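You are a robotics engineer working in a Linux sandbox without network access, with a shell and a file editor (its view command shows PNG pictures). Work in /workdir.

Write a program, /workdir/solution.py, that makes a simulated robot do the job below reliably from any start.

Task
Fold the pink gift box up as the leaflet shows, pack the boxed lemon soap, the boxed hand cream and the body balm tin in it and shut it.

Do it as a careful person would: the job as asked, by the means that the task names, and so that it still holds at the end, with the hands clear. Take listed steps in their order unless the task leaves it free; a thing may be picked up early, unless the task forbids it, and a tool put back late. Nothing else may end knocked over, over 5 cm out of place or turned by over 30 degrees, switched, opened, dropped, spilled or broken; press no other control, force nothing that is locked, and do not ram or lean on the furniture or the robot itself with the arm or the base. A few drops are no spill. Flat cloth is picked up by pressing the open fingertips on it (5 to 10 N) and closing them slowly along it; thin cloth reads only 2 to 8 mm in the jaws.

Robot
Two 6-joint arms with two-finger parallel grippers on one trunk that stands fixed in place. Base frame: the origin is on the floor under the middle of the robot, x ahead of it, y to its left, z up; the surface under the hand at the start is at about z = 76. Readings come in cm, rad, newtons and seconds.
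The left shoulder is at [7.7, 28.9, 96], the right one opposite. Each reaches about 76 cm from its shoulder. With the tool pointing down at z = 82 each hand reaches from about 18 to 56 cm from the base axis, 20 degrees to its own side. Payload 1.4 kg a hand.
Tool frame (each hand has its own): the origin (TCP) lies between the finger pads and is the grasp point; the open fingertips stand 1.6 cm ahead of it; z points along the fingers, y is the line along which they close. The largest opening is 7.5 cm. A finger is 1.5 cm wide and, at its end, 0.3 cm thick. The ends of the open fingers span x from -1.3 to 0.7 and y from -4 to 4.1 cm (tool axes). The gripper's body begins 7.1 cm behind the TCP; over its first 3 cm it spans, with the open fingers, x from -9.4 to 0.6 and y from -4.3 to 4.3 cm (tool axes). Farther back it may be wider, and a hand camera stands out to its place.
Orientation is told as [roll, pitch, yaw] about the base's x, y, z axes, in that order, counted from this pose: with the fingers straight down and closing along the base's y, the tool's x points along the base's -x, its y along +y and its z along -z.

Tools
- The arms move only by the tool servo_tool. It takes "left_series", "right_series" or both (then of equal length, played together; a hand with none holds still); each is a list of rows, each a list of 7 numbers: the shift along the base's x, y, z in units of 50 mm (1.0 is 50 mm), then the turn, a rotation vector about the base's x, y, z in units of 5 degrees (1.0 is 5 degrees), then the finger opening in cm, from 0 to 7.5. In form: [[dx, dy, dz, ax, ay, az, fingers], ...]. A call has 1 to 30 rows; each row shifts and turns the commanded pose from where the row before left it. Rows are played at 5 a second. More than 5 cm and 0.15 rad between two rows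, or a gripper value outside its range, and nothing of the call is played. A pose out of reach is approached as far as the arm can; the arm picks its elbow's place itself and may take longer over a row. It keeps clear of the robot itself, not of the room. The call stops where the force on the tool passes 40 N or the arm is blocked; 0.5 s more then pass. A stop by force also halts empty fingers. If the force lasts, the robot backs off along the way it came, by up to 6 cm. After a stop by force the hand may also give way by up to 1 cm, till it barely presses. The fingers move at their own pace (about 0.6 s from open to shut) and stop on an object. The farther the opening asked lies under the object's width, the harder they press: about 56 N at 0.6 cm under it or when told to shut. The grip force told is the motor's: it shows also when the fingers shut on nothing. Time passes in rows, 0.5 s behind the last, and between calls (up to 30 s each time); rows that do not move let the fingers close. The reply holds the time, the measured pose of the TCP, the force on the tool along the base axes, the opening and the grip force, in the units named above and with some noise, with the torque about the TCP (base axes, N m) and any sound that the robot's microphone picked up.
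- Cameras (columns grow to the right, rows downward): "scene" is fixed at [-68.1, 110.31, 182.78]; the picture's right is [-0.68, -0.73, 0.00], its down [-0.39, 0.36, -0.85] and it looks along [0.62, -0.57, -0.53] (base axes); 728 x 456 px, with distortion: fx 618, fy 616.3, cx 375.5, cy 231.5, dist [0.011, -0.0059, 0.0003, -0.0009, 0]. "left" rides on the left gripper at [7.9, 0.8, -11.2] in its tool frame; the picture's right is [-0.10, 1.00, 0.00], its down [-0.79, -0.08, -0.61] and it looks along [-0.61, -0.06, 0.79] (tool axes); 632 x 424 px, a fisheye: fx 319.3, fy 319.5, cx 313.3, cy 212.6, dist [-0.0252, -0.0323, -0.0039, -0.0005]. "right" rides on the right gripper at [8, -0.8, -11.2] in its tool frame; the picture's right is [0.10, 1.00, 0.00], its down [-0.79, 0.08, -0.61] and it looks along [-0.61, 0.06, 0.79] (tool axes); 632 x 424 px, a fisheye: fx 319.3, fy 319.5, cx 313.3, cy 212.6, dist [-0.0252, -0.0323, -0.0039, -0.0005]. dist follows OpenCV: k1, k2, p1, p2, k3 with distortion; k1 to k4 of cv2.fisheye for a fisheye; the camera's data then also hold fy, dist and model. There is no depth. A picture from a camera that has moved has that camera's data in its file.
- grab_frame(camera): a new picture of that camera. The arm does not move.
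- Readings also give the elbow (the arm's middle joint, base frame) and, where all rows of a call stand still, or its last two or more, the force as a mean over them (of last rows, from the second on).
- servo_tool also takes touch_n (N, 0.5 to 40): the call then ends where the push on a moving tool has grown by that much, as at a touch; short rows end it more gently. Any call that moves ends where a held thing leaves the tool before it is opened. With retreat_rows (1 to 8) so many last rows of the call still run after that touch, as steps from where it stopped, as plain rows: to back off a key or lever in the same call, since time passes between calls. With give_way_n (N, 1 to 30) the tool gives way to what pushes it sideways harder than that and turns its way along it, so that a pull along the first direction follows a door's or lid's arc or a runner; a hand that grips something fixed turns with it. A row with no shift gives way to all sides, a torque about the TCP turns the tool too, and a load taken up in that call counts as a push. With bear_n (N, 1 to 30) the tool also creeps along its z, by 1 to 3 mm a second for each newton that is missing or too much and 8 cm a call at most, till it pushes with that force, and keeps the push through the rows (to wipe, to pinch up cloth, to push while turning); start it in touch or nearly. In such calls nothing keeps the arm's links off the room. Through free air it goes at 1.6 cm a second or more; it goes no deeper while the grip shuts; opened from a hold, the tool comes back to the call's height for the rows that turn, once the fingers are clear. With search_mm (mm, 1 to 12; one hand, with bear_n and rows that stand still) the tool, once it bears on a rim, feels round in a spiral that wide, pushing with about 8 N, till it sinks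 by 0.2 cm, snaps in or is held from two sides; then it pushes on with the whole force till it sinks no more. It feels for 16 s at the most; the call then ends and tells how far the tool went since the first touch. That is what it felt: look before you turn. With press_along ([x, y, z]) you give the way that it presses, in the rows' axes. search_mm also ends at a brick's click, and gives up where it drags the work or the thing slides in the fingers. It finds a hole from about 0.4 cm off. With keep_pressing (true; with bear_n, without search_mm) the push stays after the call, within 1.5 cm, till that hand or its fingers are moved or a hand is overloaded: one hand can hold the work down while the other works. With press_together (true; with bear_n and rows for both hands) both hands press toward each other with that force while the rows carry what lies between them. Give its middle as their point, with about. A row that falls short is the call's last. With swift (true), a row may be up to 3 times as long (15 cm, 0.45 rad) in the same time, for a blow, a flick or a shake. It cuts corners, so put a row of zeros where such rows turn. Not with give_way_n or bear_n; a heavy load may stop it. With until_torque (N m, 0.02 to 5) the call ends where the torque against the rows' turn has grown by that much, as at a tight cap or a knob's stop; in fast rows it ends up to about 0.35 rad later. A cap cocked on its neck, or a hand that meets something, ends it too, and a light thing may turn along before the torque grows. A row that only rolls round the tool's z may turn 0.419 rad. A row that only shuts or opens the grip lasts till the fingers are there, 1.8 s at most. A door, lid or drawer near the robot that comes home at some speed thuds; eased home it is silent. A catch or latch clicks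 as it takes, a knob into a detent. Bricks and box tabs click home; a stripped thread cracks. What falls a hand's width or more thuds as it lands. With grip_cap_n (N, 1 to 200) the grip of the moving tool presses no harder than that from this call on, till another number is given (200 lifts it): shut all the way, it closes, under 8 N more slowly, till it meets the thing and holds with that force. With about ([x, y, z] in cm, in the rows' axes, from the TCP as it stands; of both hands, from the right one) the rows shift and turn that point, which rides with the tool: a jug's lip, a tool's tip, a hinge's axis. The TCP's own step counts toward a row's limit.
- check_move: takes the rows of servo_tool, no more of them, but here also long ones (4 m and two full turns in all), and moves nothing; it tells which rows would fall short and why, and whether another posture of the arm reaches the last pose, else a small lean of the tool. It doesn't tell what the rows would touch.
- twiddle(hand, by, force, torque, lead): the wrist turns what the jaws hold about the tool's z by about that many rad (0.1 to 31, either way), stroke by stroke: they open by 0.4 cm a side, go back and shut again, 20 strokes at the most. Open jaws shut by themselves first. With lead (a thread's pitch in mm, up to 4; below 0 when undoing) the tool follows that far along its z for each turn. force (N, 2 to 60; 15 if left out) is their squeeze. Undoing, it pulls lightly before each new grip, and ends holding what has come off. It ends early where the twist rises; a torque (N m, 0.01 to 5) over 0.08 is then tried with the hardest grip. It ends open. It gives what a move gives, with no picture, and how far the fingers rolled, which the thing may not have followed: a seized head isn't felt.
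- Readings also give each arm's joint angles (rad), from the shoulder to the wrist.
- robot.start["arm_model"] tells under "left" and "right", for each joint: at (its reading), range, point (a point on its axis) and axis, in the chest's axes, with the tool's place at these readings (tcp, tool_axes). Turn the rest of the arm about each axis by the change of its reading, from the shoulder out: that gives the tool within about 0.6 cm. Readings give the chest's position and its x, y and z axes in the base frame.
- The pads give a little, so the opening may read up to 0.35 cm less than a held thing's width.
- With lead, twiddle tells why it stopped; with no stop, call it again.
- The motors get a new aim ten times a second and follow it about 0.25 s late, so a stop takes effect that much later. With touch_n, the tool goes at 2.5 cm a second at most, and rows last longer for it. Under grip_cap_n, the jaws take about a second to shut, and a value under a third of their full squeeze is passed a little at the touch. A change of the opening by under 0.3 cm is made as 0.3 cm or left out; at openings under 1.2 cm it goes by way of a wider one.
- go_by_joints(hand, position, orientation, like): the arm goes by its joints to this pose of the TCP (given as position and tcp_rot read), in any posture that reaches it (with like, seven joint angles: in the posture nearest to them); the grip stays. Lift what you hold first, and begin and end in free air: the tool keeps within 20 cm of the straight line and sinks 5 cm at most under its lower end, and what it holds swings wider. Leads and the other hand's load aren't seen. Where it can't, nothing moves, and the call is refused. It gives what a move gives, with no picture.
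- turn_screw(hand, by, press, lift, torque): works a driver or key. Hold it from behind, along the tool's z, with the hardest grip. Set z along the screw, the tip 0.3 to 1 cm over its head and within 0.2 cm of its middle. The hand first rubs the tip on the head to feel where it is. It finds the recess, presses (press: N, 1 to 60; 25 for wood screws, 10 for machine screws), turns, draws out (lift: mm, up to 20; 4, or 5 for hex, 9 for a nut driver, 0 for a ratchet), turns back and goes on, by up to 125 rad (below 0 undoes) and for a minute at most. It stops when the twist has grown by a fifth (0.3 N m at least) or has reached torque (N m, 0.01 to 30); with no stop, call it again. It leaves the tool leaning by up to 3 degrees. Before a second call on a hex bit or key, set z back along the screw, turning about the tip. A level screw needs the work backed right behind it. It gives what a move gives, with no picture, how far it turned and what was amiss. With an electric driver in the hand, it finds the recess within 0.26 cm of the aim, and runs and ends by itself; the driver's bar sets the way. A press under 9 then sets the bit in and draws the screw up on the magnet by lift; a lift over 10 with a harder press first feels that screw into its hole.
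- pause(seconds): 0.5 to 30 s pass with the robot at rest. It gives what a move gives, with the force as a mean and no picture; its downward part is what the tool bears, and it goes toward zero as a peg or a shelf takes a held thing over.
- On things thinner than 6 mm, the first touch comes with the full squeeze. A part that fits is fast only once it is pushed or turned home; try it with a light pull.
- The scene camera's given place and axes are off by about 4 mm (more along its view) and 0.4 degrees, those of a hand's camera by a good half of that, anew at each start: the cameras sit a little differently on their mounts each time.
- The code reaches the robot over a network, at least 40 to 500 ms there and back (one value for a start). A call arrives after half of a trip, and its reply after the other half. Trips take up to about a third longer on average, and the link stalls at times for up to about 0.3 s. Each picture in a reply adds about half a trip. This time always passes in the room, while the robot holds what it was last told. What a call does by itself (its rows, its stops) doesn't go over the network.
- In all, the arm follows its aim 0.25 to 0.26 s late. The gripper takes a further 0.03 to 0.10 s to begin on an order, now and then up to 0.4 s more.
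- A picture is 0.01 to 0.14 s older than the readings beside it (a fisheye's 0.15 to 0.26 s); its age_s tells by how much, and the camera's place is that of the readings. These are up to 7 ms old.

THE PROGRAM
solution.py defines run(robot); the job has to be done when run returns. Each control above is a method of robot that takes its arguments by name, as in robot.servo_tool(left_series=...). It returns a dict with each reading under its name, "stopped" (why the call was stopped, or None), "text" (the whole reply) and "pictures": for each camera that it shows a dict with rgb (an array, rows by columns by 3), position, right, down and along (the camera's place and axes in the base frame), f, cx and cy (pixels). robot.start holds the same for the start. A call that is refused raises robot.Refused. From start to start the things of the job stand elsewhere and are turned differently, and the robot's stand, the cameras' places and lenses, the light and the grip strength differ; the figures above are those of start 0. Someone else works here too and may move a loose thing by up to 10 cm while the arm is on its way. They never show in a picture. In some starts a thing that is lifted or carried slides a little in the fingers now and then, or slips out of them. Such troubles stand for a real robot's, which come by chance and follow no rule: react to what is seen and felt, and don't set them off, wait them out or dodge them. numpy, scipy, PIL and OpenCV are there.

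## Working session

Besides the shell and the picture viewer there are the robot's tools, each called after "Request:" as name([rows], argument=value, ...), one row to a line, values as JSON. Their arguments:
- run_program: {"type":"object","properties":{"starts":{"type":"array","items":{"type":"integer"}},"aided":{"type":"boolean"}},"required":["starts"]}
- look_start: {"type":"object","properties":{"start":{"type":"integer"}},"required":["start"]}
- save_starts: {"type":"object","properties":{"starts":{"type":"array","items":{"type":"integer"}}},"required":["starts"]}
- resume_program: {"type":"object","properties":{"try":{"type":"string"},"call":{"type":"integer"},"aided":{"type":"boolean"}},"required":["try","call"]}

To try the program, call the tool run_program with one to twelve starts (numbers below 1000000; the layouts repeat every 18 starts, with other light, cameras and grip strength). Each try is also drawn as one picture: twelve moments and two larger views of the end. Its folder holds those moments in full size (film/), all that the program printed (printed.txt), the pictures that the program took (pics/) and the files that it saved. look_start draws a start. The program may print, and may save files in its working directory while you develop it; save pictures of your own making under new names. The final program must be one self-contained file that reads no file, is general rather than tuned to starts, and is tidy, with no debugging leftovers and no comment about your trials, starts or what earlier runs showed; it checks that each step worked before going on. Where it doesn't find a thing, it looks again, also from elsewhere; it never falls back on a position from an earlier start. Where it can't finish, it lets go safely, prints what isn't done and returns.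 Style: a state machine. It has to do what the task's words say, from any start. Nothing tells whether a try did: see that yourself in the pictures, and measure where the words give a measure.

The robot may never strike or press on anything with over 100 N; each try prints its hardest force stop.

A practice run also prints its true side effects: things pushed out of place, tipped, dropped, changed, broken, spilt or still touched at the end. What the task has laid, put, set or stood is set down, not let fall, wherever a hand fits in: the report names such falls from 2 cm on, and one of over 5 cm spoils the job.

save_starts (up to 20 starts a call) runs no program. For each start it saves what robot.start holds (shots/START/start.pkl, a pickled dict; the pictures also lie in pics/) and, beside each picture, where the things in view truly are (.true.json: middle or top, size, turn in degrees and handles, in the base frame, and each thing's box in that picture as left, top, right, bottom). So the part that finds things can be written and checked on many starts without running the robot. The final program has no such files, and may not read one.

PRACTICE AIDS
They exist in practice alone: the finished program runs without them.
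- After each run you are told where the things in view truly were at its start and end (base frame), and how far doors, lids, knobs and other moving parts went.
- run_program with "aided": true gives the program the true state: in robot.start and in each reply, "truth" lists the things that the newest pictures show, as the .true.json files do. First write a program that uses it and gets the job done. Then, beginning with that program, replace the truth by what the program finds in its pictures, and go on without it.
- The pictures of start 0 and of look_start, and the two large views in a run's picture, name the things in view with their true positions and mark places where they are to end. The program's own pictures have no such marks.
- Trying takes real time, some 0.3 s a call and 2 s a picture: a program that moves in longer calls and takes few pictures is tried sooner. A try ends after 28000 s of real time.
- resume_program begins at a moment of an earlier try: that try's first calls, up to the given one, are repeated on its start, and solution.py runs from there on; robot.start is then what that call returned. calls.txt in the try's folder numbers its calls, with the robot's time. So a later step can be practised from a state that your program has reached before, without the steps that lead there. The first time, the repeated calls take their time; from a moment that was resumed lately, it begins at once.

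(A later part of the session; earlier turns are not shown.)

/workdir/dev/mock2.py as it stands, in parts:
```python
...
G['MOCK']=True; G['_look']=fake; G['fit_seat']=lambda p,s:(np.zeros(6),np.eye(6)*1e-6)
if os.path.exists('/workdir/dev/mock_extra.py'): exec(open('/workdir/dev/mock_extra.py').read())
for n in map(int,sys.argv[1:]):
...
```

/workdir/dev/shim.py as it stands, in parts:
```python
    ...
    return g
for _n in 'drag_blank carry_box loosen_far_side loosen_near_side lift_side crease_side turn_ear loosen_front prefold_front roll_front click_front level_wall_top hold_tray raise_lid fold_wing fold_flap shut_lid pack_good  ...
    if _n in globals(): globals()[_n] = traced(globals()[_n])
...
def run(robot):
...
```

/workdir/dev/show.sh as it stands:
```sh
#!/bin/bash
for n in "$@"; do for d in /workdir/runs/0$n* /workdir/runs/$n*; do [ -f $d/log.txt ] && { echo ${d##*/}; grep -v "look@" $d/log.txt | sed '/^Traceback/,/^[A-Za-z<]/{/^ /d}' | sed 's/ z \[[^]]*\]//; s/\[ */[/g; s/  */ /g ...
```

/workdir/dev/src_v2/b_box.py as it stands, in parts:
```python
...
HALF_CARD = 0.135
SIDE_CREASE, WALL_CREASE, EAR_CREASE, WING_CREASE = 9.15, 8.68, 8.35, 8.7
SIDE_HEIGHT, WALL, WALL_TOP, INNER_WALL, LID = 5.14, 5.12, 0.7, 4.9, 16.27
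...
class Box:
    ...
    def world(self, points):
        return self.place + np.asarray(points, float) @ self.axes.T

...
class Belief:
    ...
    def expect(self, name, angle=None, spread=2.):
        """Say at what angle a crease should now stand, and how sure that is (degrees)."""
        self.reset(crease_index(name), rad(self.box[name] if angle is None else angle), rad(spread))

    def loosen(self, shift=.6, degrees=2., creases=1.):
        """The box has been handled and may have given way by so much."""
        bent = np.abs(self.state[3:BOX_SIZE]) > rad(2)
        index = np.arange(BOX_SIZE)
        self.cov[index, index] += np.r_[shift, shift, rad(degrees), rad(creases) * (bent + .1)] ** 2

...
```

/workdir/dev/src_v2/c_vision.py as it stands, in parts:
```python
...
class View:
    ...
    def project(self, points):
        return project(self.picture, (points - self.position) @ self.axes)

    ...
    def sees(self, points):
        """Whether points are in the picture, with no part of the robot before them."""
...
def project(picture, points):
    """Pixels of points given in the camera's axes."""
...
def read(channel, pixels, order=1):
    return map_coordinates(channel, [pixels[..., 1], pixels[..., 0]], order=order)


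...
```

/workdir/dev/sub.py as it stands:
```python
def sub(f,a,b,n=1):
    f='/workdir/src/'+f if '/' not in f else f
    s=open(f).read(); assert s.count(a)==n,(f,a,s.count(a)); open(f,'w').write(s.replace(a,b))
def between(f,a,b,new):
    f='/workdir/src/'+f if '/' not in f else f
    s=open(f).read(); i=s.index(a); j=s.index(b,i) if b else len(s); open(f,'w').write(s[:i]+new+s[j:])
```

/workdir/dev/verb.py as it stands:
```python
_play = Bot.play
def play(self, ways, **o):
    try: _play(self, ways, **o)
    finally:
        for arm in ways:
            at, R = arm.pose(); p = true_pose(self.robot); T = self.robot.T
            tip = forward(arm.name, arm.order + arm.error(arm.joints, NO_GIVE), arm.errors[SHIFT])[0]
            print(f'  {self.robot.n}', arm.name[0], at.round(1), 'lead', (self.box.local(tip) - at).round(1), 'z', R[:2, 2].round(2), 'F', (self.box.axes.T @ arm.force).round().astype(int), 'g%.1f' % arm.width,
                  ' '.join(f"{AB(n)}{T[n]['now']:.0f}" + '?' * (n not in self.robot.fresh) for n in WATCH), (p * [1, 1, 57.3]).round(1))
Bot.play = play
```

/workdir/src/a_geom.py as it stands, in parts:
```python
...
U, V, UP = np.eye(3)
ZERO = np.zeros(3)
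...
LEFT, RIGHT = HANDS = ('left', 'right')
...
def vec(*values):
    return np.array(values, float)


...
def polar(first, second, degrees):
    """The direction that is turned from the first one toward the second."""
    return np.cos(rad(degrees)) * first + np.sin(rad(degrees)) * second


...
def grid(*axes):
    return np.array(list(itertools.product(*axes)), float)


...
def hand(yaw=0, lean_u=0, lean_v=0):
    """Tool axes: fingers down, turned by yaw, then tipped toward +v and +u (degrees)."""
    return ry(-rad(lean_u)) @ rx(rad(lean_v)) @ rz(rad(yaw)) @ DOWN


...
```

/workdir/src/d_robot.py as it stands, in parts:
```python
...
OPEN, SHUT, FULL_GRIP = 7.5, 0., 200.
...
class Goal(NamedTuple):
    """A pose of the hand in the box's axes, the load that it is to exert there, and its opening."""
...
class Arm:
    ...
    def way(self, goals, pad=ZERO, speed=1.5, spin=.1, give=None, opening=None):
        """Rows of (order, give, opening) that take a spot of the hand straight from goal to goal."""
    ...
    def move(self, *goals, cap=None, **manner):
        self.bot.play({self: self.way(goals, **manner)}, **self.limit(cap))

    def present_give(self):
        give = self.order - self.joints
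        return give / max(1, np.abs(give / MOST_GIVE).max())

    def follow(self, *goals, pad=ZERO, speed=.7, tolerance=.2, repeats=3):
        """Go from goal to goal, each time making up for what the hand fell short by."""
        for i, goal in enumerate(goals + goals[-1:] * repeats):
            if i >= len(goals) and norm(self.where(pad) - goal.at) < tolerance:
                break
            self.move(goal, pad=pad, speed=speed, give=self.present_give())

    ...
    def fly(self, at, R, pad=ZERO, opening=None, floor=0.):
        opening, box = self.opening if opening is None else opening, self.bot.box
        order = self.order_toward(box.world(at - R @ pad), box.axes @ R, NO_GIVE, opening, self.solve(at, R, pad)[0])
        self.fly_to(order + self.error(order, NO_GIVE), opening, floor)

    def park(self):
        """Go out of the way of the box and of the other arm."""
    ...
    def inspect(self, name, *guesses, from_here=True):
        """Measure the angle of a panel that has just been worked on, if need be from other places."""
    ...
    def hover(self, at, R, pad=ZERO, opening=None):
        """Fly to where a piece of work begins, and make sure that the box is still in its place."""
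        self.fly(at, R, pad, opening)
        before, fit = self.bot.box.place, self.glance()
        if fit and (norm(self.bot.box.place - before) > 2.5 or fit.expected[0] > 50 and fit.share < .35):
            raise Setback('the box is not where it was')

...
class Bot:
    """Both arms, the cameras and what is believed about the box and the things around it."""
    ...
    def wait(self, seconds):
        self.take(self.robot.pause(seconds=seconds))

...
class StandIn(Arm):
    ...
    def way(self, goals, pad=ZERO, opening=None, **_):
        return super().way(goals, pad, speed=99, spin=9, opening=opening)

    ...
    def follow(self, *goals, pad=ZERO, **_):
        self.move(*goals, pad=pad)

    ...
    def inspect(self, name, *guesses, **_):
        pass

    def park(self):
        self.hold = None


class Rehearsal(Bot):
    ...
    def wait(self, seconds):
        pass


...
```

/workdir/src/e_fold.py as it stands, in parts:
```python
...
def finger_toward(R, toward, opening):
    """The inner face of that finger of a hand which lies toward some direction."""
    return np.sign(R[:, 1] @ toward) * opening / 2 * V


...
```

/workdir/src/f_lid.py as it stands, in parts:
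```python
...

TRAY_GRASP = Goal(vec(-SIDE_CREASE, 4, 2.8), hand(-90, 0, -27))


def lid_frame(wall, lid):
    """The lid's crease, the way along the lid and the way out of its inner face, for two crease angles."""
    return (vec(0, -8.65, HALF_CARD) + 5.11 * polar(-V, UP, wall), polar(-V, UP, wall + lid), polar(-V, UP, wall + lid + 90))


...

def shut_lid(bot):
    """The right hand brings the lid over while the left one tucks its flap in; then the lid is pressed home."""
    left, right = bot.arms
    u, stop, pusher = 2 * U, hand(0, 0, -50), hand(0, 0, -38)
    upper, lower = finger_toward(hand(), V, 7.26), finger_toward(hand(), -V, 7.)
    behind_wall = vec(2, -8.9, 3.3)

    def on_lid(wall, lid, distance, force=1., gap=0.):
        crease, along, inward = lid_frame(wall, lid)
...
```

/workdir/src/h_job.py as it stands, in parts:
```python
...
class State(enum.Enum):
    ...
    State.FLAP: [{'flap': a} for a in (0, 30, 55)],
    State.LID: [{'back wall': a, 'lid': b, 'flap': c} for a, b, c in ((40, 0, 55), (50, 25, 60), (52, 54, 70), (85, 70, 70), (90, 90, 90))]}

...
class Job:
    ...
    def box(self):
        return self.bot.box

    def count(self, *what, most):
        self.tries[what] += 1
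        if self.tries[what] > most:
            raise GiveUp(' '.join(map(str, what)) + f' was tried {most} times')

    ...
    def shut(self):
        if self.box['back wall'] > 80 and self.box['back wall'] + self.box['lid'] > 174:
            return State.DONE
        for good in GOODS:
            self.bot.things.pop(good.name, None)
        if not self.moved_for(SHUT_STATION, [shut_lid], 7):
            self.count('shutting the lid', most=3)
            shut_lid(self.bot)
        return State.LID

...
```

View /tmp/a.png

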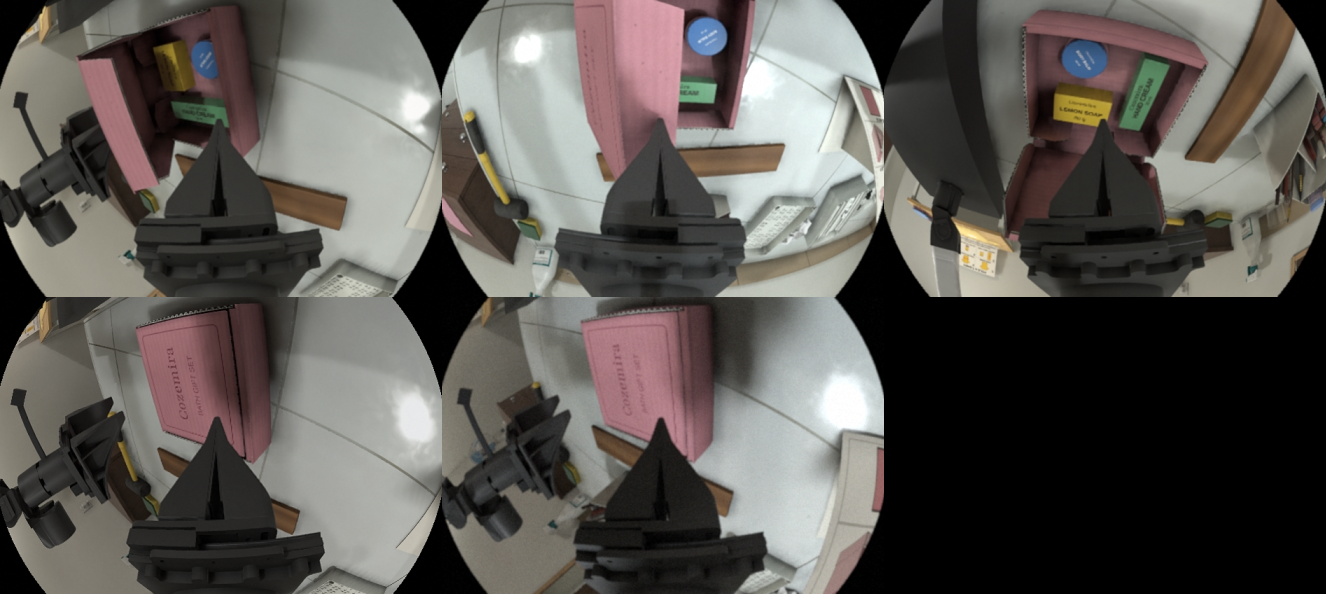

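```bash
cd /workdir/dev; export OMP_NUM_THREADS=1; python3 - <<'E'
from sub import *
between('f_lid.py','def shut_lid(bot):',None,'''def lid_is_down(box):
    return box['back wall'] > 80 and box['back wall'] + box['lid'] > 174


def expect_lid(belief, angles, spread):
    for name, angle in zip(LID_PANELS, angles):
        belief.expect(name, angle, spread)


def bring_lid_over(bot):
    """Get the right hand's lower finger behind the upright back wall and its upper finger on the lid."""
    arm, R, wall, lid = bot.right, hand(0, 0, 55), bot.box['back wall'], bot.box['lid']

    def on_lid(wall, least, distance, force=1., gap=0.):
        crease, along, inward = lid_frame(wall, max(lid, least))
        return Goal(crease + distance * along - (HALF_CARD + gap) * inward + BEHIND_WALL * U, R, force * inward)

    if lid < 30:
        arm.hover(on_lid(wall, 0, 15.5, gap=2.5).at, R, UPPER_FINGER, 7.)
        arm.move(on_lid(wall + 5, 0, 15.5, .5), on_lid(max(wall, 60), 3, 15), on_lid(max(wall, 78), 8, 13), on_lid(89, 14, 10, 1.5),
                 pad=UPPER_FINGER)
        arm.move(on_lid(90, 26, 8, 2.5), on_lid(90, 36, 6.8, 3), pad=UPPER_FINGER, speed=.8)
    else:
        arm.hover(BEHIND_WALL - 10 * V + 2 * UP, R, LOWER_FINGER, 7.)
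        arm.follow(*(Goal(BEHIND_WALL - gap * V, R) for gap in (6, 3, 1.5)), pad=LOWER_FINGER, repeats=0)
    arm.follow(Goal(BEHIND_WALL, R), pad=LOWER_FINGER, repeats=1)
    for lean in (48, 42):
        arm.move(Goal(BEHIND_WALL, hand(0, 0, lean), vec(0, 1, -2), -.15 * U), pad=LOWER_FINGER, spin=.04)


def shut_lid(bot):
    """The right hand brings the lid over while the left one tucks its flap in; then the lid is pressed home."""
    left, right = bot.arms
    stop = hand(0, 0, -50)

    def pusher(v, z):
        return Goal(vec(-2, v, z), LID_VIEW.R)

    def on_flap(gape, angle, distance, gap=.15):
        crease, along, inward = lid_frame(90, 90 - gape)
        return pusher(*(crease + LID * along + distance * polar(along, inward, angle)
                        + (HALF_CARD + gap) * polar(along, inward, angle - 90) - .9 * V * (angle > 105))[1:])

    right.park()
    left.hover(vec(-2, 11, 6), stop, opening=SHUT)
    left.follow(Goal(vec(-2, 9.1, 3.8), stop), repeats=1)
    left.hold = 'box'
    bring_lid_over(bot)
    left.move(pusher(13, 5), pusher(12.5, 11.5), on_flap(26, 55, 3.7, .8))
    for lean, *flap in ((39, 26, 60, 3.7), (39, 26, 85, 3.6), (39, 26, 110, 3.5), (39, 26, 112, 3.4),
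                        (33, 19, 110, 3.2), (28, 13, 108, 2.8), (25, 10, 104, 2.1), (23, 9, 104, 1.8)):
        goals = {right: (Goal(BEHIND_WALL, hand(0, 0, lean)), LOWER_FINGER), left: (on_flap(*flap), ZERO)}
        bot.play({arm: arm.way([goal], pad, speed=.5, spin=.05, give=arm.present_give()) for arm, (goal, pad) in goals.items()})
    right.follow(Goal(vec(2, -2.3, 6.1), hand(0, 0, 23)), pad=UPPER_FINGER, repeats=2)
    left.move(pusher(9, 7.5), pusher(11, 9))
    right.move(Goal(BEHIND_WALL, hand(0, 0, 18), -4 * UP, -.3 * U), pad=LOWER_FINGER, spin=.04)
    left.move(pusher(8, 9), pusher(6.5, 6.8))
    left.follow(pusher(6.5, 5.9), pusher(6.5, 5.3), repeats=2)
    bot.wait(4)
    right.move(Goal(BEHIND_WALL + vec(0, -3, 8), hand(0, 0, 15)), pad=LOWER_FINGER, speed=2)
    left.move(pusher(8, 9), LID_VIEW)
    left.hold = None
    expect_lid(bot.belief, (90, 90, 90), 4)
    bot.belief.loosen(1, 4)


def lid_stays_shut(bot):
    """With both hands off the box, only pink card may show where the lid belongs, and its rim has to lie low."""
    bot.right.park()
    bot.left.fly(LID_VIEW.at, LID_VIEW.R, opening=SHUT)
    view, top = bot.view(LEFT), bot.box.world(grid(range(-6, 7), range(-6, 7), [WALL]))
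    covered = (read(view.pink, view.project(top[view.sees(top)])) > .5).mean() > .9
    if not covered:
        expect_lid(bot.belief, (52, 54, 70), 8)
    bot.left.inspect('lid', *(dict(zip(LID_PANELS, angles)) for angles in ((60, 40, 60), (75, 58, 74), (85, 72, 70))))
    return covered and lid_is_down(bot.box)
''')
sub('f_lid.py',"TRAY_GRASP = Goal(vec(-SIDE_CREASE, 4, 2.8), hand(-90, 0, -27))\n","""LID_PANELS = ('back wall', 'lid', 'flap')
TRAY_GRASP, LID_VIEW = Goal(vec(-SIDE_CREASE, 4, 2.8), hand(-90, 0, -27)), Goal(vec(-2, 12, 14), hand(0, 0, -38))
BEHIND_WALL, UPPER_FINGER, LOWER_FINGER = vec(2, -8.9, 3.3), finger_toward(hand(), V, 7.26), finger_toward(hand(), -V, 7.)
""")
sub('h_job.py',"""        if self.box['back wall'] > 80 and self.box['back wall'] + self.box['lid'] > 174:
            return State.DONE
""","""        if lid_is_down(self.box):
            self.count('checking the lid', most=6)
            return State.DONE if lid_stays_shut(self.bot) else State.LID
""")
sub('h_job.py',"[{'back wall': a, 'lid': b, 'flap': c} for a, b, c in ((40, 0, 55),","[dict(zip(LID_PANELS, a)) for a in ((40, 0, 55),")
sub('shim.py'.join(['/workdir/dev/','']),"shut_lid pack_good","shut_lid lid_stays_shut pack_good")
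E
cat > e41.py <<'E'
def main(job):
    global WATCH
    bot = job.bot; s = job.state; n = bot.robot.n
    if s is State.LID:
        WATCH = ['back wall', 'lid', 'flap']
        if n > 550: expect_lid(bot.belief, (90, 90, 90), 4)
        job.run()
    else:
        Bot.play = _play
        while (job.turn_ears if s is State.EARS else job.turn_wings)() is s: pass
E
cat mock2.py | head -60; ./build.sh; ./mockall.sh 5 12; ./build.sh 066_start21:561 066_start21:513 066_start19:358 066_start30:473 verb.py e41.py
```

```text
"""kinematic dry run with rendered-free looks: perfect arm, the belief is taken as true"""
import sys,runpy,pickle,os,numpy as np,json,glob
from scipy.spatial.transform import Rotation as Rot
os.makedirs('/tmp/mock',exist_ok=True); os.chdir('/tmp/mock'); G=runpy.run_path('/workdir/solution.py')['run'].__globals__
globals().update({k:v for k,v in G.items() if not k.startswith('__')})
class M:
    class Refused(Exception): pass
    def __init__(s,n):
        s.start=st=pickle.load(open(f'/workdir/shots/{n}/start.pkl','rb')); s.n=0; s.rows=0
        s.c={h:(np.array(st[h+'_position']),Rot.from_euler('xyz',st[h+'_tcp_rot']).as_matrix()@DOWN) for h in HANDS}; s.g={h:7.5 for h in HANDS}
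        if G['BLOB']:
            j=undump(base64.b64decode(G['BLOB'][0]),None)
            for a in j.bot.arms: p,R,*_=forward(a.name,a.order); s.c[a.name]=p-R@TIP,R; s.g[a.name]=a.opening
        s.c0={h:(np.array(st[h+'_position']),Rot.from_euler('xyz',st[h+'_tcp_rot']).as_matrix()@DOWN) for h in HANDS}
    def rep(s):
        r={'stopped':None,'text':'','time':s.rows*.2+s.n*.7,'pictures':{}}
        for h,(p,R) in s.c.items():
            r[h+'_position']=list(p); r[h+'_tcp_rot']=list(Rot.from_matrix(R@DOWN).as_euler('xyz')); r[h+'_contact_force']=np.zeros(3); r[h+'_grip_width']=max(s.g[h],getattr(s,'w',.2))
        return r
    def servo_tool(s,**k):
        s.n+=1; s.rows+=max(len(k.get(h+'_series',[])) for h in HANDS)
        for h in HANDS:
            assert len(k.get(h+'_series',[]))<=30
            for row in k.get(h+'_series',[]):
                row=np.array(row); assert norm(row[:3])<=1 and norm(row[3:6])*5<=8.59 and 0<=row[6]<=7.5,row
                p,R=s.c[h]; s.c[h]=(p+5*row[:3],turn(rad(5*row[3:6]))@R); s.g[h]=row[6]
        return s.rep()
    def check_move(s,**k): return {'text':'ok'}
    def pause(s,seconds): s.rows+=seconds*5; return s.rep()
    def grab_frame(s,camera):
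        pic=dict(s.start['pictures'][camera]); pic['mock']=True
        if camera!=SCENE:
            (p0,R0),(p,R)=s.c0[camera],s.c[camera]; T=R@R0.T; pic['position']=p+T@(pic['position']-p0)
            for k in ('right','down','along'): pic[k]=T@pic[k]
        return {'pictures':{camera:pic}}
real=G['_look']
def fake(self,view,*g,**kw):
    if not view.picture.get('mock'): return real(self,view,*g,**kw)
    f=Fit.__new__(Fit); b=self.belief; e=Edges(view,b.box); f.found=f.expected=e.carried.sum(0); f.sound=len(e.point)>=20; f.surprise=0; f.share=1
    if f.sound: J=e.slopes(view,b.state); b.cov=np.linalg.inv(np.linalg.inv(b.cov)+J.T@J/EDGE_NOISE**2)
    return f
G['MOCK']=True; G['_look']=fake; G['fit_seat']=lambda p,s:(np.zeros(6),np.eye(6)*1e-6)
if os.path.exists('/workdir/dev/mock_extra.py'): exec(open('/workdir/dev/mock_extra.py').read())
for n in map(int,sys.argv[1:]):
    so=sys.stdout; sys.stdout=open(f'/tmp/mock/out{n}','w'); e='ok'
    try: G['run'](M(n))
    except Exception as x:
        import traceback; tb=traceback.extract_tb(x.__traceback__); e=repr(x)+' '+' > '.join(f'{t.name}:{t.lineno}' for t in tb[2:])
    sys.stdout.close(); sys.stdout=so; print(n,e,os.popen(f"grep -E '!!|END|Stopped|Setback|While' /tmp/mock/out{n} | cut -c1-150 | head -8").read().strip())
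built
5 ok END DONE calls 458 sim 847 real 12
12 ok END DONE calls 473 sim 885 real 23
built
```

```bash
cd /workdir/dev; cat mock_extra.py; tail -12 /tmp/mock/out5
```

```text
TR={}
def truth_of(n):
    T={}
    for g in glob.glob(f'/workdir/shots/{n}/pics/*.true.json'):
        for t in json.load(open(g))['things']: T[t['name']]=t
    return T
_init=M.__init__
def init(s,n):
    _init(s,n); T=truth_of(n); s.no=n
    for g in GOODS: t=[v for k,v in T.items() if g.name in k][0]; TR[g]=vec(*t['centre'][:2],77,rad(t['yaw']))
M.__init__=init
G['find_good']=lambda good,*a,**k: TR[good].copy()
LEAF=json.load(open('/workdir/dev/leaflets.json')) if os.path.exists('/workdir/dev/leaflets.json') else {}
def leaf(views):
    p=LEAF.get(str(G['JOB'][0].bot.robot._r.no),(45.3,37.7,5)); pts=np.vstack([on_easel(grid(np.linspace(-21,21,22),np.linspace(0,30,16))),grid(np.linspace(-9.6,9.6,11),[-21],[0])])
    return balls(pts@rz(rad(p[2])).T+vec(*p[:2],TABLE),.8)
G['find_leaflet']=leaf
_pg=G['pack_good']
def pg(bot,good,grasp):
    print('  grasp',grasp.arm.name,'along,across',deg(np.arcsin(grasp.R[2,:2])).round(),grasp.spot.at); bot.robot._r.w=good.size[1]; _pg(bot,good,grasp); bot.robot._r.w=.2
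    R=bot.box.axes@grasp.spot.R; TR[good]=np.r_[bot.box.world(grasp.spot.at-.7*UP),np.arctan2(R[1,0],R[0,0])]
G['pack_good']=pg
_dn=G['draw_nearer']
def dn(bot,good,pose):
    arm=_dn(bot,good,pose); toward=unit(vec(6,30*SIDE[arm.name],0)-pose[:3]*(U+V)); al=polar(U,V,deg(pose[3])); al*=np.sign(al@toward)
    TR[good]=pose+np.r_[2*toward,rad(35)*np.sign(np.cross(al,toward)[2])]; return arm
G['draw_nearer']=dn
Fit.shows = lambda s, n: True
> carry_box left -1 [33. -6.  0.] @411 t772
  look@413 l 196/196 s0 [33. -2. -3.] fw90 wt84 iw96 bw38 f55 Fs85 Ffe86 Fbe86 Fw90 Ns85 Nfe86 Nbe86 Nw90
  look@422 l 195/195 s0 [33. -6.  0.] fw90 wt84 iw96 bw38 f55 Fs85 Ffe86 Fbe86 Fw90 Ns85 Nfe86 Nbe86 Nw90
  =  
> shut_lid @422 t785
  look@425 l 270/270 s0 [33. -6.  0.] fw90 wt84 iw96 bw38 f55 Fs85 Ffe86 Fbe86 Fw90 Ns85 Nfe86 Nbe86 Nw90
  look@428 r 124/124 s0 [33. -6.  0.] fw90 wt84 iw96 bw38 f55 Fs85 Ffe86 Fbe86 Fw90 Ns85 Nfe86 Nbe86 Nw90
  =  
> lid_stays_shut @451 t837
  look@455 l 218/218 s0 [33. -6.  0.] fw90 wt84 iw96 bw90 l90 f90 Fs85 Ffe86 Fbe86 Fw90 Ns85 Nfe86 Nbe86 Nw90
  =  
END DONE calls 458 sim 847 real 12 
```

Request:
resume_program(try="066_start21", call=561, aided=true)

```text
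start 21: the program ran to its end; ended at 1223 s after 41 calls; force stops 0; side effects: none; picture: runs/077_start21/film.png
truly, at the start (base frame, cm): pink gift box middle [26.9, 4.2, 76.1], turned -155.0 degrees; boxed lemon soap middle [50.9, 14.9, 78.3], turned -80.0 degrees; pink gift box inside top [27.0, 4.0, 76.3], turned -155.0 degrees; boxed hand cream middle [52.8, 1.1, 78.3], turned -80.0 degrees; body balm tin middle [54.4, -11.3, 78.2], turned -82.0 degrees; pink gift box left front ear middle [32.9, 19.3, 76.1], turned to -0.0 degrees (shut 90.0, open 0.0); pink gift box front wall middle [22.2, 14.4, 76.1], turned to -0.0 degrees (shut 90.0, open 0.0); pink gift box left side middle [37.6, 9.1, 76.1], turned to 0.0 degrees (shut 90.0, open 0.0); pink gift box wall top middle [21.0, 17.0, 76.1], turned to -0.0 degrees (shut 90.0, open 0.0); pink gift box inner wall middle [19.8, 19.6, 76.1], turned to -0.0 degrees (shut 90.0, open 0.0); pink gift box right back ear middle [21.0, -10.9, 76.1], turned to 0.0 degrees (shut 90.0, open 0.0); pink gift box back wall middle [31.6, -6.0, 76.1], turned to -0.0 degrees (shut 90.0, open 0.0); pink gift box right lid wing middle [26.6, -20.5, 76.1], turned to 0.0 degrees (shut 90.0, open 0.0); pink gift box lid middle [36.1, -15.7, 76.1], turned to 0.0 degrees (shut 90.0, open 0.0); pink gift box left back ear middle [42.2, -1.1, 76.1], turned to 0.0 degrees (shut 90.0, open 0.0); pink gift box right side middle [16.3, -0.7, 76.1], turned to 0.0 degrees (shut 90.0, open 0.0)
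truly, at the end (base frame, cm): pink gift box middle [32.7, -3.9, 76.1], turned -176.0 degrees; pink gift box wall top middle [32.1, 4.5, 81.3], turned to 84.3 degrees (shut 90.0, open 0.0); pink gift box right front ear middle [25.8, 4.0, 78.7], turned to 89.6 degrees (shut 90.0, open 0.0); pink gift box front wall middle [32.0, 4.8, 78.7], turned to 89.5 degrees (shut 90.0, open 0.0); pink gift box inner wall middle [32.1, 4.1, 78.8], turned to 94.8 degrees (shut 90.0, open 0.0); pink gift box lid flap middle [32.1, 3.6, 79.0], turned to 86.8 degrees (shut 90.0, open 0.0); pink gift box lid middle [32.7, -4.6, 81.2], turned to 93.0 degrees (shut 90.0, open 0.0); pink gift box right side middle [23.5, -4.5, 78.7], turned to 89.8 degrees (shut 90.0, open 0.0); pink gift box right lid wing middle [24.0, -4.9, 79.2], turned to 88.4 degrees (shut 90.0, open 0.0); pink gift box back wall middle [33.3, -12.6, 78.7], turned to 87.5 degrees (shut 90.0, open 0.0); gift box leaflet middle [36.4, 51.2, 89.3], turned -83.0 degrees; pink gift box left side middle [41.8, -3.2, 78.7], turned to 89.4 degrees (shut 90.0, open 0.0); gift board middle [52.6, 2.5, 76.5], turned -82.0 degrees; rubber mallet middle [58.0, -43.9, 78.9], turned 4.0 degrees; lipstick cap middle [63.8, 10.6, 80.6], turned 174.0 degrees; lipstick cap middle [63.7, 8.1, 81.6], turned 172.0 degrees
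truly, parts that move: pink gift box left front ear turns from 90 (shut) to 0 (open) degrees: -0 at the start, -0 to -0 on the way, -0 at the end; pink gift box front wall turns from 90 (shut) to 0 (open) degrees: -0 at the start, -0 to 89.5 on the way, 89.5 at the end; pink gift box left side turns from 90 (shut) to 0 (open) degrees: 0 at the start, 0 to 89.4 on the way, 89.4 at the end; pink gift box wall top turns from 90 (shut) to 0 (open) degrees: -0 at the start, -0 to 85.4 on the way, 84.3 at the end; pink gift box inner wall turns from 90 (shut) to 0 (open) degrees: -0 at the start, -0 to 94.8 on the way, 94.8 at the end; pink gift box right back ear turns from 90 (shut) to 0 (open) degrees: 0 at the start, 0 to 90.1 on the way, 89.5 at the end; pink gift box back wall turns from 90 (shut) to 0 (open) degrees: -0 at the start, -0 to 90.5 on the way, 87.5 at the end; pink gift box right lid wing turns from 90 (shut) to 0 (open) degrees: 0 at the start, 0 to 89 on the way, 88.4 at the end
```

```bash
cd /workdir; dev/show.sh 77; grep look@ runs/077_start21/log.txt
```

```text
077_start21
> lid_stays_shut @561 t1156
 562 l [-1.8 12. 13.7] lead [-0.2 -0. 0.3] F [0 -1 0] g0.0 bw51? l53 f74 [32.7 -4. 3. ]
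 ? l 111/159 sd1.8 49/53
 = fw90 wt84 iw95 bw51? l53 f74 Fs89 Ffe90? Fbe89? Fw90 Ns90 Nfe90 Nbe87 Nw88 [32.7 -4. 3. ]
> shut_lid @564 t1160
 565 l [-1.9 11. 6. ] lead [-0.2 0. -0. ] F [-1 0 1] g0.0 bw51? l53 f74 [32.7 -4. 3. ]
 567 l [-2.1 9.1 3.9] lead [-0.1 0. -0.1] F [0 1 1] g0.0 bw51 l53 f74? [32.7 -4. 3. ]
 568 r [1.9 -17.4 8.2] lead [0.1 0.5 -0. ] F [2 -1 0] g7.0 bw51 l53 f74? [32.7 -4. 3. ]
 570 r [1.7 -13. 5.8] lead [0.3 0.6 0.4] F [2 -1 0] g7.0 bw51 l53 f74? [32.7 -4. 3. ]
 571 r [1.9 -9.8 5.9] lead [0.3 0.6 0.8] F [0 -1 0] g7.0 bw69 l57 f74? [32.7 -4. 3. ]
 572 r [2. -8.3 6.4] lead [0.3 0.5 0.7] F [2 -1 -2] g7.0 bw74 l56 f74? [32.7 -3.7 4. ]
 573 r [2. -7. 6.3] lead [0.2 0.7 0.6] F [1 -2 -2] g7.1 bw80 l57 f74 [32.7 -3.7 4. ]
 574 r [1.8 -6.9 5.5] lead [0.1 0.1 -0.2] F [1 -1 0] g7.1 bw83 l65 f74 [32.7 -3.7 4. ]
 575 r [1.6 -6.7 4.7] lead [0.3 0.2 0.4] F [0 0 0] g7.0 bw86 l74 f74 [32.7 -3.7 4. ]
 576 l [-2.3 9.9 11.4] lead [0.3 -0.3 0. ] F [-2 2 0] g0.0 bw86 l74 f74 [32.7 -3.7 4. ]
 577 r [1.7 -6.3 5.3] lead [0.6 0.4 0.6] F [0 0 0] g7.0 bw85 l73 f74 [32.7 -3.7 4. ]
 577 l [-1.8 9.1 10.6] lead [0.1 -0.2 -0. ] F [0 1 0] g0.0 bw85 l73 f74 [32.7 -3.7 4. ]
 578 r [1.8 -6.2 5.4] lead [0.8 0.5 0.7] F [2 -1 0] g7.0 bw85 l73 f74 [32.7 -3.7 4. ]
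 578 l [-1.9 8. 9.5] lead [-0. -0. -0.1] F [0 1 0] g0.0 bw85 l73 f74 [32.7 -3.7 4. ]
 579 r [2.1 -6.2 5.5] lead [0.7 0.4 0.8] F [0 0 0] g7.0 bw85 l73 f108 [32.7 -3.8 4. ]
 579 l [-2.4 6.5 8.3] lead [0.4 -0.8 0.5] F [-2 3 0] g0.0 bw85 l73 f108 [32.7 -3.8 4. ]
 580 r [2.1 -6.2 5.5] lead [0.6 0.4 0.7] F [0 -2 1] g7.0 bw85 l72 f116 [32.7 -3.8 4. ]
 580 l [-2.4 6. 8.5] lead [0.7 -1.3 1.1] F [-1 4 0] g0.0 bw85 l72 f116 [32.7 -3.8 4. ]
 581 r [2.1 -6.1 5.4] lead [0.6 0.6 0.5] F [1 -1 1] g7.0 bw86 l75 f125 [32.7 -3.8 4. ]
 581 l [-2. 5.8 7.6] lead [0.7 -1. 0.8] F [-1 2 1] g0.0 bw86 l75 f125 [32.7 -3.8 4. ]
 582 r [2.1 -5.8 5.2] lead [0.5 0.6 0.3] F [-1 -3 1] g7.0 bw88 l78 f125 [32.7 -3.8 4. ]
 582 l [-1.8 6.3 6.1] lead [0.6 -0.9 0.8] F [-1 1 0] g0.0 bw88 l78 f125 [32.7 -3.8 4. ]
 583 r [2.1 -5.7 5.3] lead [0.4 0.6 -0.2] F [-2 -2 2] g7.0 bw90 l78 f110 [32.7 -3.8 4. ]
 583 l [-1.8 7.2 5.6] lead [0.4 -0.7 1.2] F [1 0 0] g0.0 bw90 l78 f110 [32.7 -3.8 4. ]
 584 r [2.1 -5.6 5.1] lead [0.2 0.5 -0.7] F [-1 -2 3] g7.0 bw90 l79 f106 [32.7 -3.8 4. ]
 584 l [-1.9 7.5 5.9] lead [0.3 -0.6 1.3] F [0 1 -1] g0.0 bw90 l79 f106 [32.7 -3.8 4. ]
 585 r [2.1 -5.6 4.9] lead [0.1 0.4 -0.9] F [-2 -2 4] g7.0 bw90 l82 f105 [32.7 -3.8 4. ]
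 586 r [2.1 -5.5 4.8] lead [0. 0.3 -1. ] F [-1 -3 5] g7.0 bw90 l83 f104 [32.7 -3.8 4. ]
 587 r [2.1 -5.6 4.8] lead [-0.1 0.2 -1.1] F [0 -2 5] g7.0 bw90 l84 f102 [32.7 -3.8 4. ]
 588 l [-1.8 10.8 8.5] lead [-0.2 0.2 0.5] F [2 -1 0] g0.0 bw90 l86 f93 [32.7 -3.8 4. ]
 589 r [2.2 -5.7 4.1] lead [-0.6 -0.8 -0.8] F [-1 1 2] g7.1 bw90 l92 f89 [32.7 -3.8 4. ]
 590 l [-2.1 6.6 6.9] lead [0.1 -0.1 -0.1] F [0 1 1] g0.0 bw90 l92 f88 [32.7 -3.9 4. ]
 591 l [-2. 6.4 5.8] lead [0.1 -0. 0. ] F [-1 0 1] g0.0 bw90 l92 f88 [32.7 -3.9 4. ]
 592 l [-1.8 6.3 5.5] lead [-0.1 0.2 -0.2] F [0 1 2] g0.0 bw90 l92 f88 [32.7 -3.9 4. ]
 593 l [-1.9 6.5 5.3] lead [-0.2 0.2 -0.2] F [-1 0 1] g0.0 bw90 l92 f88 [32.7 -3.9 4. ]
 595 r [1.3 -8.6 11.5] lead [0.7 0.1 0.7] F [0 1 -2] g7.0 bw88 l93 f87 [32.7 -3.9 4. ]
 596 l [-2.2 12.1 13.3] lead [0.2 -0.1 0.7] F [-1 0 -1] g0.0 bw88 l93 f87 [32.7 -3.9 4. ]
 = fw90 wt84 iw95 bw88 l93 f87 Fs89 Ffe90? Fbe89 Fw90 Ns90? Nfe90? Nbe90 Nw88 [32.7 -3.9 4. ]
> lid_stays_shut @596 t1212
 597 r [-2.7 -34. 20.1] lead [0.3 -0. 0.9] F [0 0 0] g7.0 bw88 l93 f87 [32.7 -3.9 4. ]
 598 l [-2.1 12.1 13.3] lead [0.1 -0.1 0.7] F [0 0 -1] g0.0 bw88 l93 f87 [32.7 -3.9 4. ]
 ? l 62/64 sd1.0 89/93
 = fw90 wt84 iw95 bw88 l93 f87 Fs89 Ffe90? Fbe89? Fw90 Ns90 Nfe90? Nbe90 Nw88 [32.7 -3.9 4. ]
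 601 r [-3.1 -34.1 20.2] lead [0.2 0. 0.8] F [0 0 0] g7.5 bw88 l93 f87 [32.7 -3.9 4. ]
 602 l [-6.7 25.3 19.5] lead [0.1 0. 0.5] F [0 0 -2] g0.0 bw88 l93 f87 [32.7 -3.9 4. ]
END DONE calls 602 sim 1222 real 62 fw90 wt84 iw95 bw88 l93 f87 Fs89? Ffe90? Fbe89? Fw90 Ns90 Nfe90? Nbe90 Nw88
  look@564 l 258/349 s10 e[-0.3  0.1  0.5] wt72/84 l49/53
  look@566 l 226/287 s3 e[-0.3  0.1  0.6] wt72/84
  look@569 r 163/173 s4 e[-0.4  0.1  0.5] wt72/84
  look@600 l 213/266 s1 e[-0.3  0.1  0.1] wt72/84 l89/93 f90/87
```

Request:
resume_program(try="066_start19", call=358, aided=true)

```text
start 19: the program ran to its end; ended at 905 s after 91 calls; force stops 0; side effects: gb box front is still touched; picture: runs/078_start19/film.png
truly, at the start (base frame, cm): pink gift box middle [25.4, -6.9, 76.1], turned 172.0 degrees; boxed lemon soap middle [49.9, 7.8, 78.3], turned -89.0 degrees; pink gift box inside top [25.3, -7.1, 76.3], turned 172.0 degrees; boxed hand cream middle [49.7, -6.2, 78.3], turned -89.0 degrees; body balm tin middle [49.4, -18.7, 78.2], turned -91.0 degrees; pink gift box inner wall middle [27.8, 9.9, 76.1], turned to -0.0 degrees (shut 90.0, open 0.0); pink gift box left back ear middle [35.3, -19.6, 76.1], turned to 0.0 degrees (shut 90.0, open 0.0); pink gift box wall top middle [27.4, 7.1, 76.1], turned to -0.0 degrees (shut 90.0, open 0.0); pink gift box left lid wing middle [32.7, -30.5, 76.1], turned to 0.0 degrees (shut 90.0, open 0.0); pink gift box front wall middle [27.0, 4.2, 76.1], turned to -0.0 degrees (shut 90.0, open 0.0); pink gift box back wall middle [23.7, -18.0, 76.1], turned to -0.0 degrees (shut 90.0, open 0.0); pink gift box lid middle [22.2, -28.6, 76.1], turned to -0.0 degrees (shut 90.0, open 0.0); pink gift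 box left front ear middle [38.6, 2.6, 76.1], turned to -0.0 degrees (shut 90.0, open 0.0); pink gift box left side middle [37.0, -8.6, 76.1], turned to 0.0 degrees (shut 90.0, open 0.0); pink gift box right front ear middle [15.4, 5.9, 76.1], turned to -0.0 degrees (shut 90.0, open 0.0); pink gift box lid flap middle [20.7, -38.7, 76.1], turned to 0.0 degrees (shut 90.0, open 0.0)
truly, at the end (base frame, cm): pink gift box middle [33.5, -12.8, 76.1], turned -177.0 degrees; boxed lemon soap middle [51.5, 8.0, 78.3], turned -87.0 degrees; pink gift box inside top [33.5, -12.9, 76.3], turned -177.0 degrees; boxed hand cream middle [50.4, -6.0, 78.3], turned -90.0 degrees; body balm tin middle [51.5, -18.5, 78.2], turned -90.0 degrees; pink gift box front wall middle [32.9, -1.6, 76.1], turned to -0.1 degrees (shut 90.0, open 0.0); pink gift box wall top middle [32.8, 1.3, 76.1], turned to 1.0 degrees (shut 90.0, open 0.0); pink gift box inner wall middle [32.6, 4.2, 76.2], turned to -0.0 degrees (shut 90.0, open 0.0); pink gift box right front ear middle [26.9, -4.7, 78.6], turned to 87.8 degrees (shut 90.0, open 0.0); pink gift box left front ear middle [39.5, -3.9, 79.0], turned to 85.9 degrees (shut 90.0, open 0.0); pink gift box right side middle [24.4, -13.2, 78.7], turned to 91.9 degrees (shut 90.0, open 0.0); pink gift box left side middle [42.9, -12.3, 78.7], turned to 84.4 degrees (shut 90.0, open 0.0); pink gift box left back ear middle [40.5, -20.9, 79.0], turned to 86.9 degrees (shut 90.0, open 0.0); pink gift box right back ear middle [27.7, -21.5, 78.6], turned to 87.6 degrees (shut 90.0, open 0.0); gift board middle [51.5, -4.5, 76.5], turned -90.0 degrees; pink gift box back wall middle [34.1, -24.0, 76.2], turned to -0.0 degrees (shut 90.0, open 0.0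)
truly, parts that move: pink gift box inner wall turns from 90 (shut) to 0 (open) degrees: -0 at the start, -0 to -0 on the way, -0 at the end; pink gift box left back ear turns from 90 (shut) to 0 (open) degrees: 0 at the start, -20.3 to 150.3 on the way, 86.9 at the end; pink gift box wall top turns from 90 (shut) to 0 (open) degrees: -0 at the start, -0 to 1.1 on the way, 1 at the end; pink gift box left lid wing turns from 90 (shut) to 0 (open) degrees: 0 at the start, 0 to 0.2 on the way, 0.2 at the end; pink gift box front wall turns from 90 (shut) to 0 (open) degrees: -0 at the start, -0.1 to 2 on the way, -0.1 at the end; pink gift box back wall turns from 90 (shut) to 0 (open) degrees: -0 at the start, -1.8 to 0.9 on the way, -0 at the end; pink gift box lid turns from 90 (shut) to 0 (open) degrees: -0 at the start, -0.7 to 0.3 on the way, 0 at the end; pink gift box left front ear turns from 90 (shut) to 0 (open) degrees: -0 at the start, -20.4 to 148.8 on the way, 85.9 at the end
```

Request:
resume_program(try="066_start30", call=473, aided=true)

```text
start 30: the program ran to its end; ended at 1143 s after 22 calls; force stops 2, the hardest at 40 N; side effects: gb box right side is still touched; picture: runs/079_start30/film.png
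truly, at the start (base frame, cm): pink gift box middle [33.8, -4.4, 76.1], turned 158.0 degrees; boxed lemon soap middle [54.6, -5.2, 78.3], turned -90.0 degrees; pink gift box inside top [33.7, -4.5, 76.3], turned 158.0 degrees; boxed hand cream middle [54.1, -19.2, 78.3], turned -90.0 degrees; body balm tin middle [53.6, -31.7, 78.2], turned -92.0 degrees; pink gift box right front ear middle [27.3, 10.5, 76.1], turned to -0.0 degrees (shut 90.0, open 0.0); pink gift box right side middle [23.0, 0.1, 76.1], turned to 0.0 degrees (shut 90.0, open 0.0); pink gift box front wall middle [38.1, 6.0, 76.1], turned to -0.0 degrees (shut 90.0, open 0.0); pink gift box wall top middle [39.2, 8.7, 76.1], turned to -0.0 degrees (shut 90.0, open 0.0); pink gift box lid middle [25.5, -24.6, 76.1], turned to 0.0 degrees (shut 90.0, open 0.0); pink gift box left lid wing middle [35.2, -29.0, 76.1], turned to 0.0 degrees (shut 90.0, open 0.0); pink gift box inner wall middle [40.3, 11.3, 76.1], turned to -0.0 degrees (shut 90.0, open 0.0); pink gift box back wall middle [29.5, -14.8, 76.1], turned to -0.0 degrees (shut 90.0, open 0.0); pink gift box left back ear middle [40.4, -19.2, 76.1], turned to 0.0 degrees (shut 90.0, open 0.0); pink gift box lid flap middle [21.6, -34.1, 76.1], turned to 0.0 degrees (shut 90.0, open 0.0); pink gift box right back ear middle [18.7, -10.2, 76.1], turned to 0.0 degrees (shut 90.0, open 0.0)
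truly, at the end (base frame, cm): pink gift box middle [34.4, -2.0, 78.7], turned 143.0 degrees; boxed lemon soap middle [54.8, -5.2, 78.3], turned -91.0 degrees; pink gift box inside top [34.4, -2.1, 78.9], turned 143.0 degrees; boxed hand cream middle [54.2, -19.2, 78.3], turned -91.0 degrees; body balm tin middle [53.6, -31.7, 78.2], turned -93.0 degrees; pink gift box right side middle [27.5, 4.1, 81.3], turned to 88.9 degrees (shut 90.0, open 0.0); pink gift box inner wall middle [39.5, 4.7, 79.1], turned to 93.0 degrees (shut 90.0, open 0.0); pink gift box wall top middle [40.1, 5.5, 81.4], turned to 86.2 degrees (shut 90.0, open 0.0); pink gift box front wall middle [39.9, 5.3, 78.9], turned to 89.4 degrees (shut 90.0, open 0.0); pink gift box right lid wing middle [18.5, -8.9, 93.0], turned to 89.8 degrees (shut 90.0, open 0.0); pink gift box lid middle [24.6, -15.2, 91.5], turned to -0.3 degrees (shut 90.0, open 0.0); pink gift box right back ear middle [24.9, -4.1, 83.5], turned to 87.3 degrees (shut 90.0, open 0.0); pink gift box lid flap middle [20.8, -20.3, 99.5], turned to -1.4 degrees (shut 90.0, open 0.0); pink gift box back wall middle [28.5, -9.9, 83.0], turned to 36.9 degrees (shut 90.0, open 0.0); pink gift box left lid wing middle [33.0, -21.8, 91.6], turned to 0.1 degrees (shut 90.0, open 0.0); pink gift box left back ear middle [35.0, -11.7, 83.4], turned to 87.6 degrees (shut 90.0, open 0.0)
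truly, parts that move: pink gift box right front ear turns from 90 (shut) to 0 (open) degrees: -0 at the start, -21.6 to 151.4 on the way, 89.6 at the end; pink gift box right side turns from 90 (shut) to 0 (open) degrees: 0 at the start, 0 to 144.1 on the way, 88.9 at the end; pink gift box front wall turns from 90 (shut) to 0 (open) degrees: -0 at the start, -0.2 to 91.8 on the way, 89.4 at the end; pink gift box wall top turns from 90 (shut) to 0 (open) degrees: -0 at the start, -0.1 to 86.7 on the way, 86.2 at the end; pink gift box lid turns from 90 (shut) to 0 (open) degrees: 0 at the start, -0.9 to 13 on the way, -0.3 at the end; pink gift box left lid wing turns from 90 (shut) to 0 (open) degrees: 0 at the start, 0 to 0.1 on the way, 0.1 at the end; pink gift box inner wall turns from 90 (shut) to 0 (open) degrees: -0 at the start, -1.5 to 125.9 on the way, 93 at the end; pink gift box back wall turns from 90 (shut) to 0 (open) degrees: -0 at the start, -2.1 to 39.2 on the way, 36.9 at the end
nd(1)); return r
  File "solution.py", line 1687, in fold_wing
    arm.inspect(name, {name: 55}, from_here=False)
    ~~~~~~~~~~~^^^^^^^^^^^^^^^^^^^^^^^^^^^^^^^^^^^
  File "solution.py", line 1023, in inspect
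    raise Setback(f'the {name} is not seen')
<run_path>.Setback: the near wing is not seen
```

```bash
cd /workdir; cut -c1-150 runs/078_start19/log.txt; cut -c1-170 runs/079_start30/log.txt | grep -v "^ *File\|^    "
```

```text
> carry_box left -1 [ 34.5 -10.4  -5. ] @358 t717
  look@360 l 90/114 s4 e[-0.3 -0.2 -0. ] Ffe-1/-6
  look@372 l 89/109 s1 e[-0.2 -0.3  0.7] Ffe-1/-6
  = Fs84 Ffe-6 Fbe-6? Ns90 Nfe-38 Nbe-38 Nw2? [ 34.5 -10.6  -6. ]
> turn_ear -1 1 151 @372 t735
  look@375 r 153/188 s4 e[-0.2 -0.2  0.5] 
  look@379 l 134/140 s3 e[-0.  -0.2  0.4] 
  ? Nfe 11/12 sd1.2 88/88
  look@390 l 127/145 s13 e[ 0.  -0.1 -0.2] Ffe-2/-6
  ? Nfe 11/12 sd1.2 88/88
  = Fs83 Ffe-6 Fbe-6 Ns91 Nfe88 Nbe-37 Nw1 [ 33.7 -10.5  -3. ]
> turn_ear 1 1 151 @390 t780
  look@392 l 115/135 s10 e[-0.1  0.   0.3] Ffe-2/-6
  ? Ffe 20/22 sd0.7 86/86
  look@405 l 175/184 s5 e[-0.4 -0.2  0.2] 
  ? Ffe 20/22 sd0.7 86/86
  = Fs84 Ffe86 Fbe-6 Ns91 Nfe88 Nbe-37 Nw1 [ 33.7 -10.5  -3. ]
> carry_box left -1 [ 33.5 -12.4   5. ] @405 t818
  look@409 l 130/185 s15 e[-0.  -0.2  0.2] 
  look@420 l 100/121 s1 e[-0.3 -0.   0.3] 
  = Fs84 Ffe86 Fbe-6? Ns90 Nfe88 Nbe-37 Nw1 [ 33.7 -12.3   5. ]
> turn_ear -1 -1 151 @420 t840
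  look@422 l 169/189 s10 e[-0.  -0.1 -0. ] 
  look@426 r 119/146 s5 e[-0.2  0.2 -0.2] 
  ? Nbe 7/7 sd1.3 88/88
  look@436 r 162/179 s9 e[-0.2  0.1  0. ] 
  ? Nbe 7/7 sd1.3 88/88
  = wt1 Fs84 Ffe86 Fbe-6 Ns92 Nfe88 Nbe88 Nw1? [ 33.4 -12.7   3. ]
> turn_ear 1 -1 151 @436 t878
  look@438 r 105/115 s9 e[-0.1 -0.  -0. ] 
  ? Fbe 13/15 sd0.8 87/87
  look@449 r 180/215 s4 e[-0.2  0.1 -0.1] Ns95/92
  ? Fbe 13/15 sd0.8 87/87
  = wt1 Fs84 Ffe86 Fbe87 Ns92 Nfe88 Nbe88 Nw1? [ 33.5 -12.8   3. ]
END EARS calls 449 sim 905 real 205 wt1 Fs84 Ffe86 Fbe87 Ns92 Nfe88 Nbe88 Nw1?
> hold_tray [ 34.  -2. -36.] 16 @474 t1090
  look@478 l 115/137 s2 e[-0.2  0.2 -0.2] iw96/93 Ffe81/90
  = fw89 wt86 iw93 bw39 f1? Fs89 Ffe90 Fbe88 Ns90 Nfe90 Nbe87 [ 34.2  -2.2 -36. ]
> fold_wing -1 @478 t1095
  look@481 r 73/89 s3 e[-0.3  0.2 -0.2] fw85/89 wt82/86 iw96/93 Ffe81/90
  ? Nw 0/0 sd6.6 90/90 UNSEEN
  look@493 r 129/140 s2 e[-0.2  0.3  0.8] fw85/89 wt82/86 iw96/93 Ffe81/90
  ? Nw 0/0 sd6.6 90/90 UNSEEN
  ? Nw 0/7 sd8.0 55/90 UNSEEN
  look@495 r 193/229 s2 e[-0.2  0.3  0.8] fw85/89 wt82/86 iw96/93 Ffe81/90
  ? Nw 0/7 sd8.0 55/90 UNSEEN
Traceback (most recent call last):
<run_path>.Setback: the near wing is not seen
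END WINGS calls 495 sim 1142 real 71 fw89 wt86 iw93 bw37 f-1 Fs89? Ffe90 Fbe88? Ns89 Nfe90 Nbe87 Nw90
```

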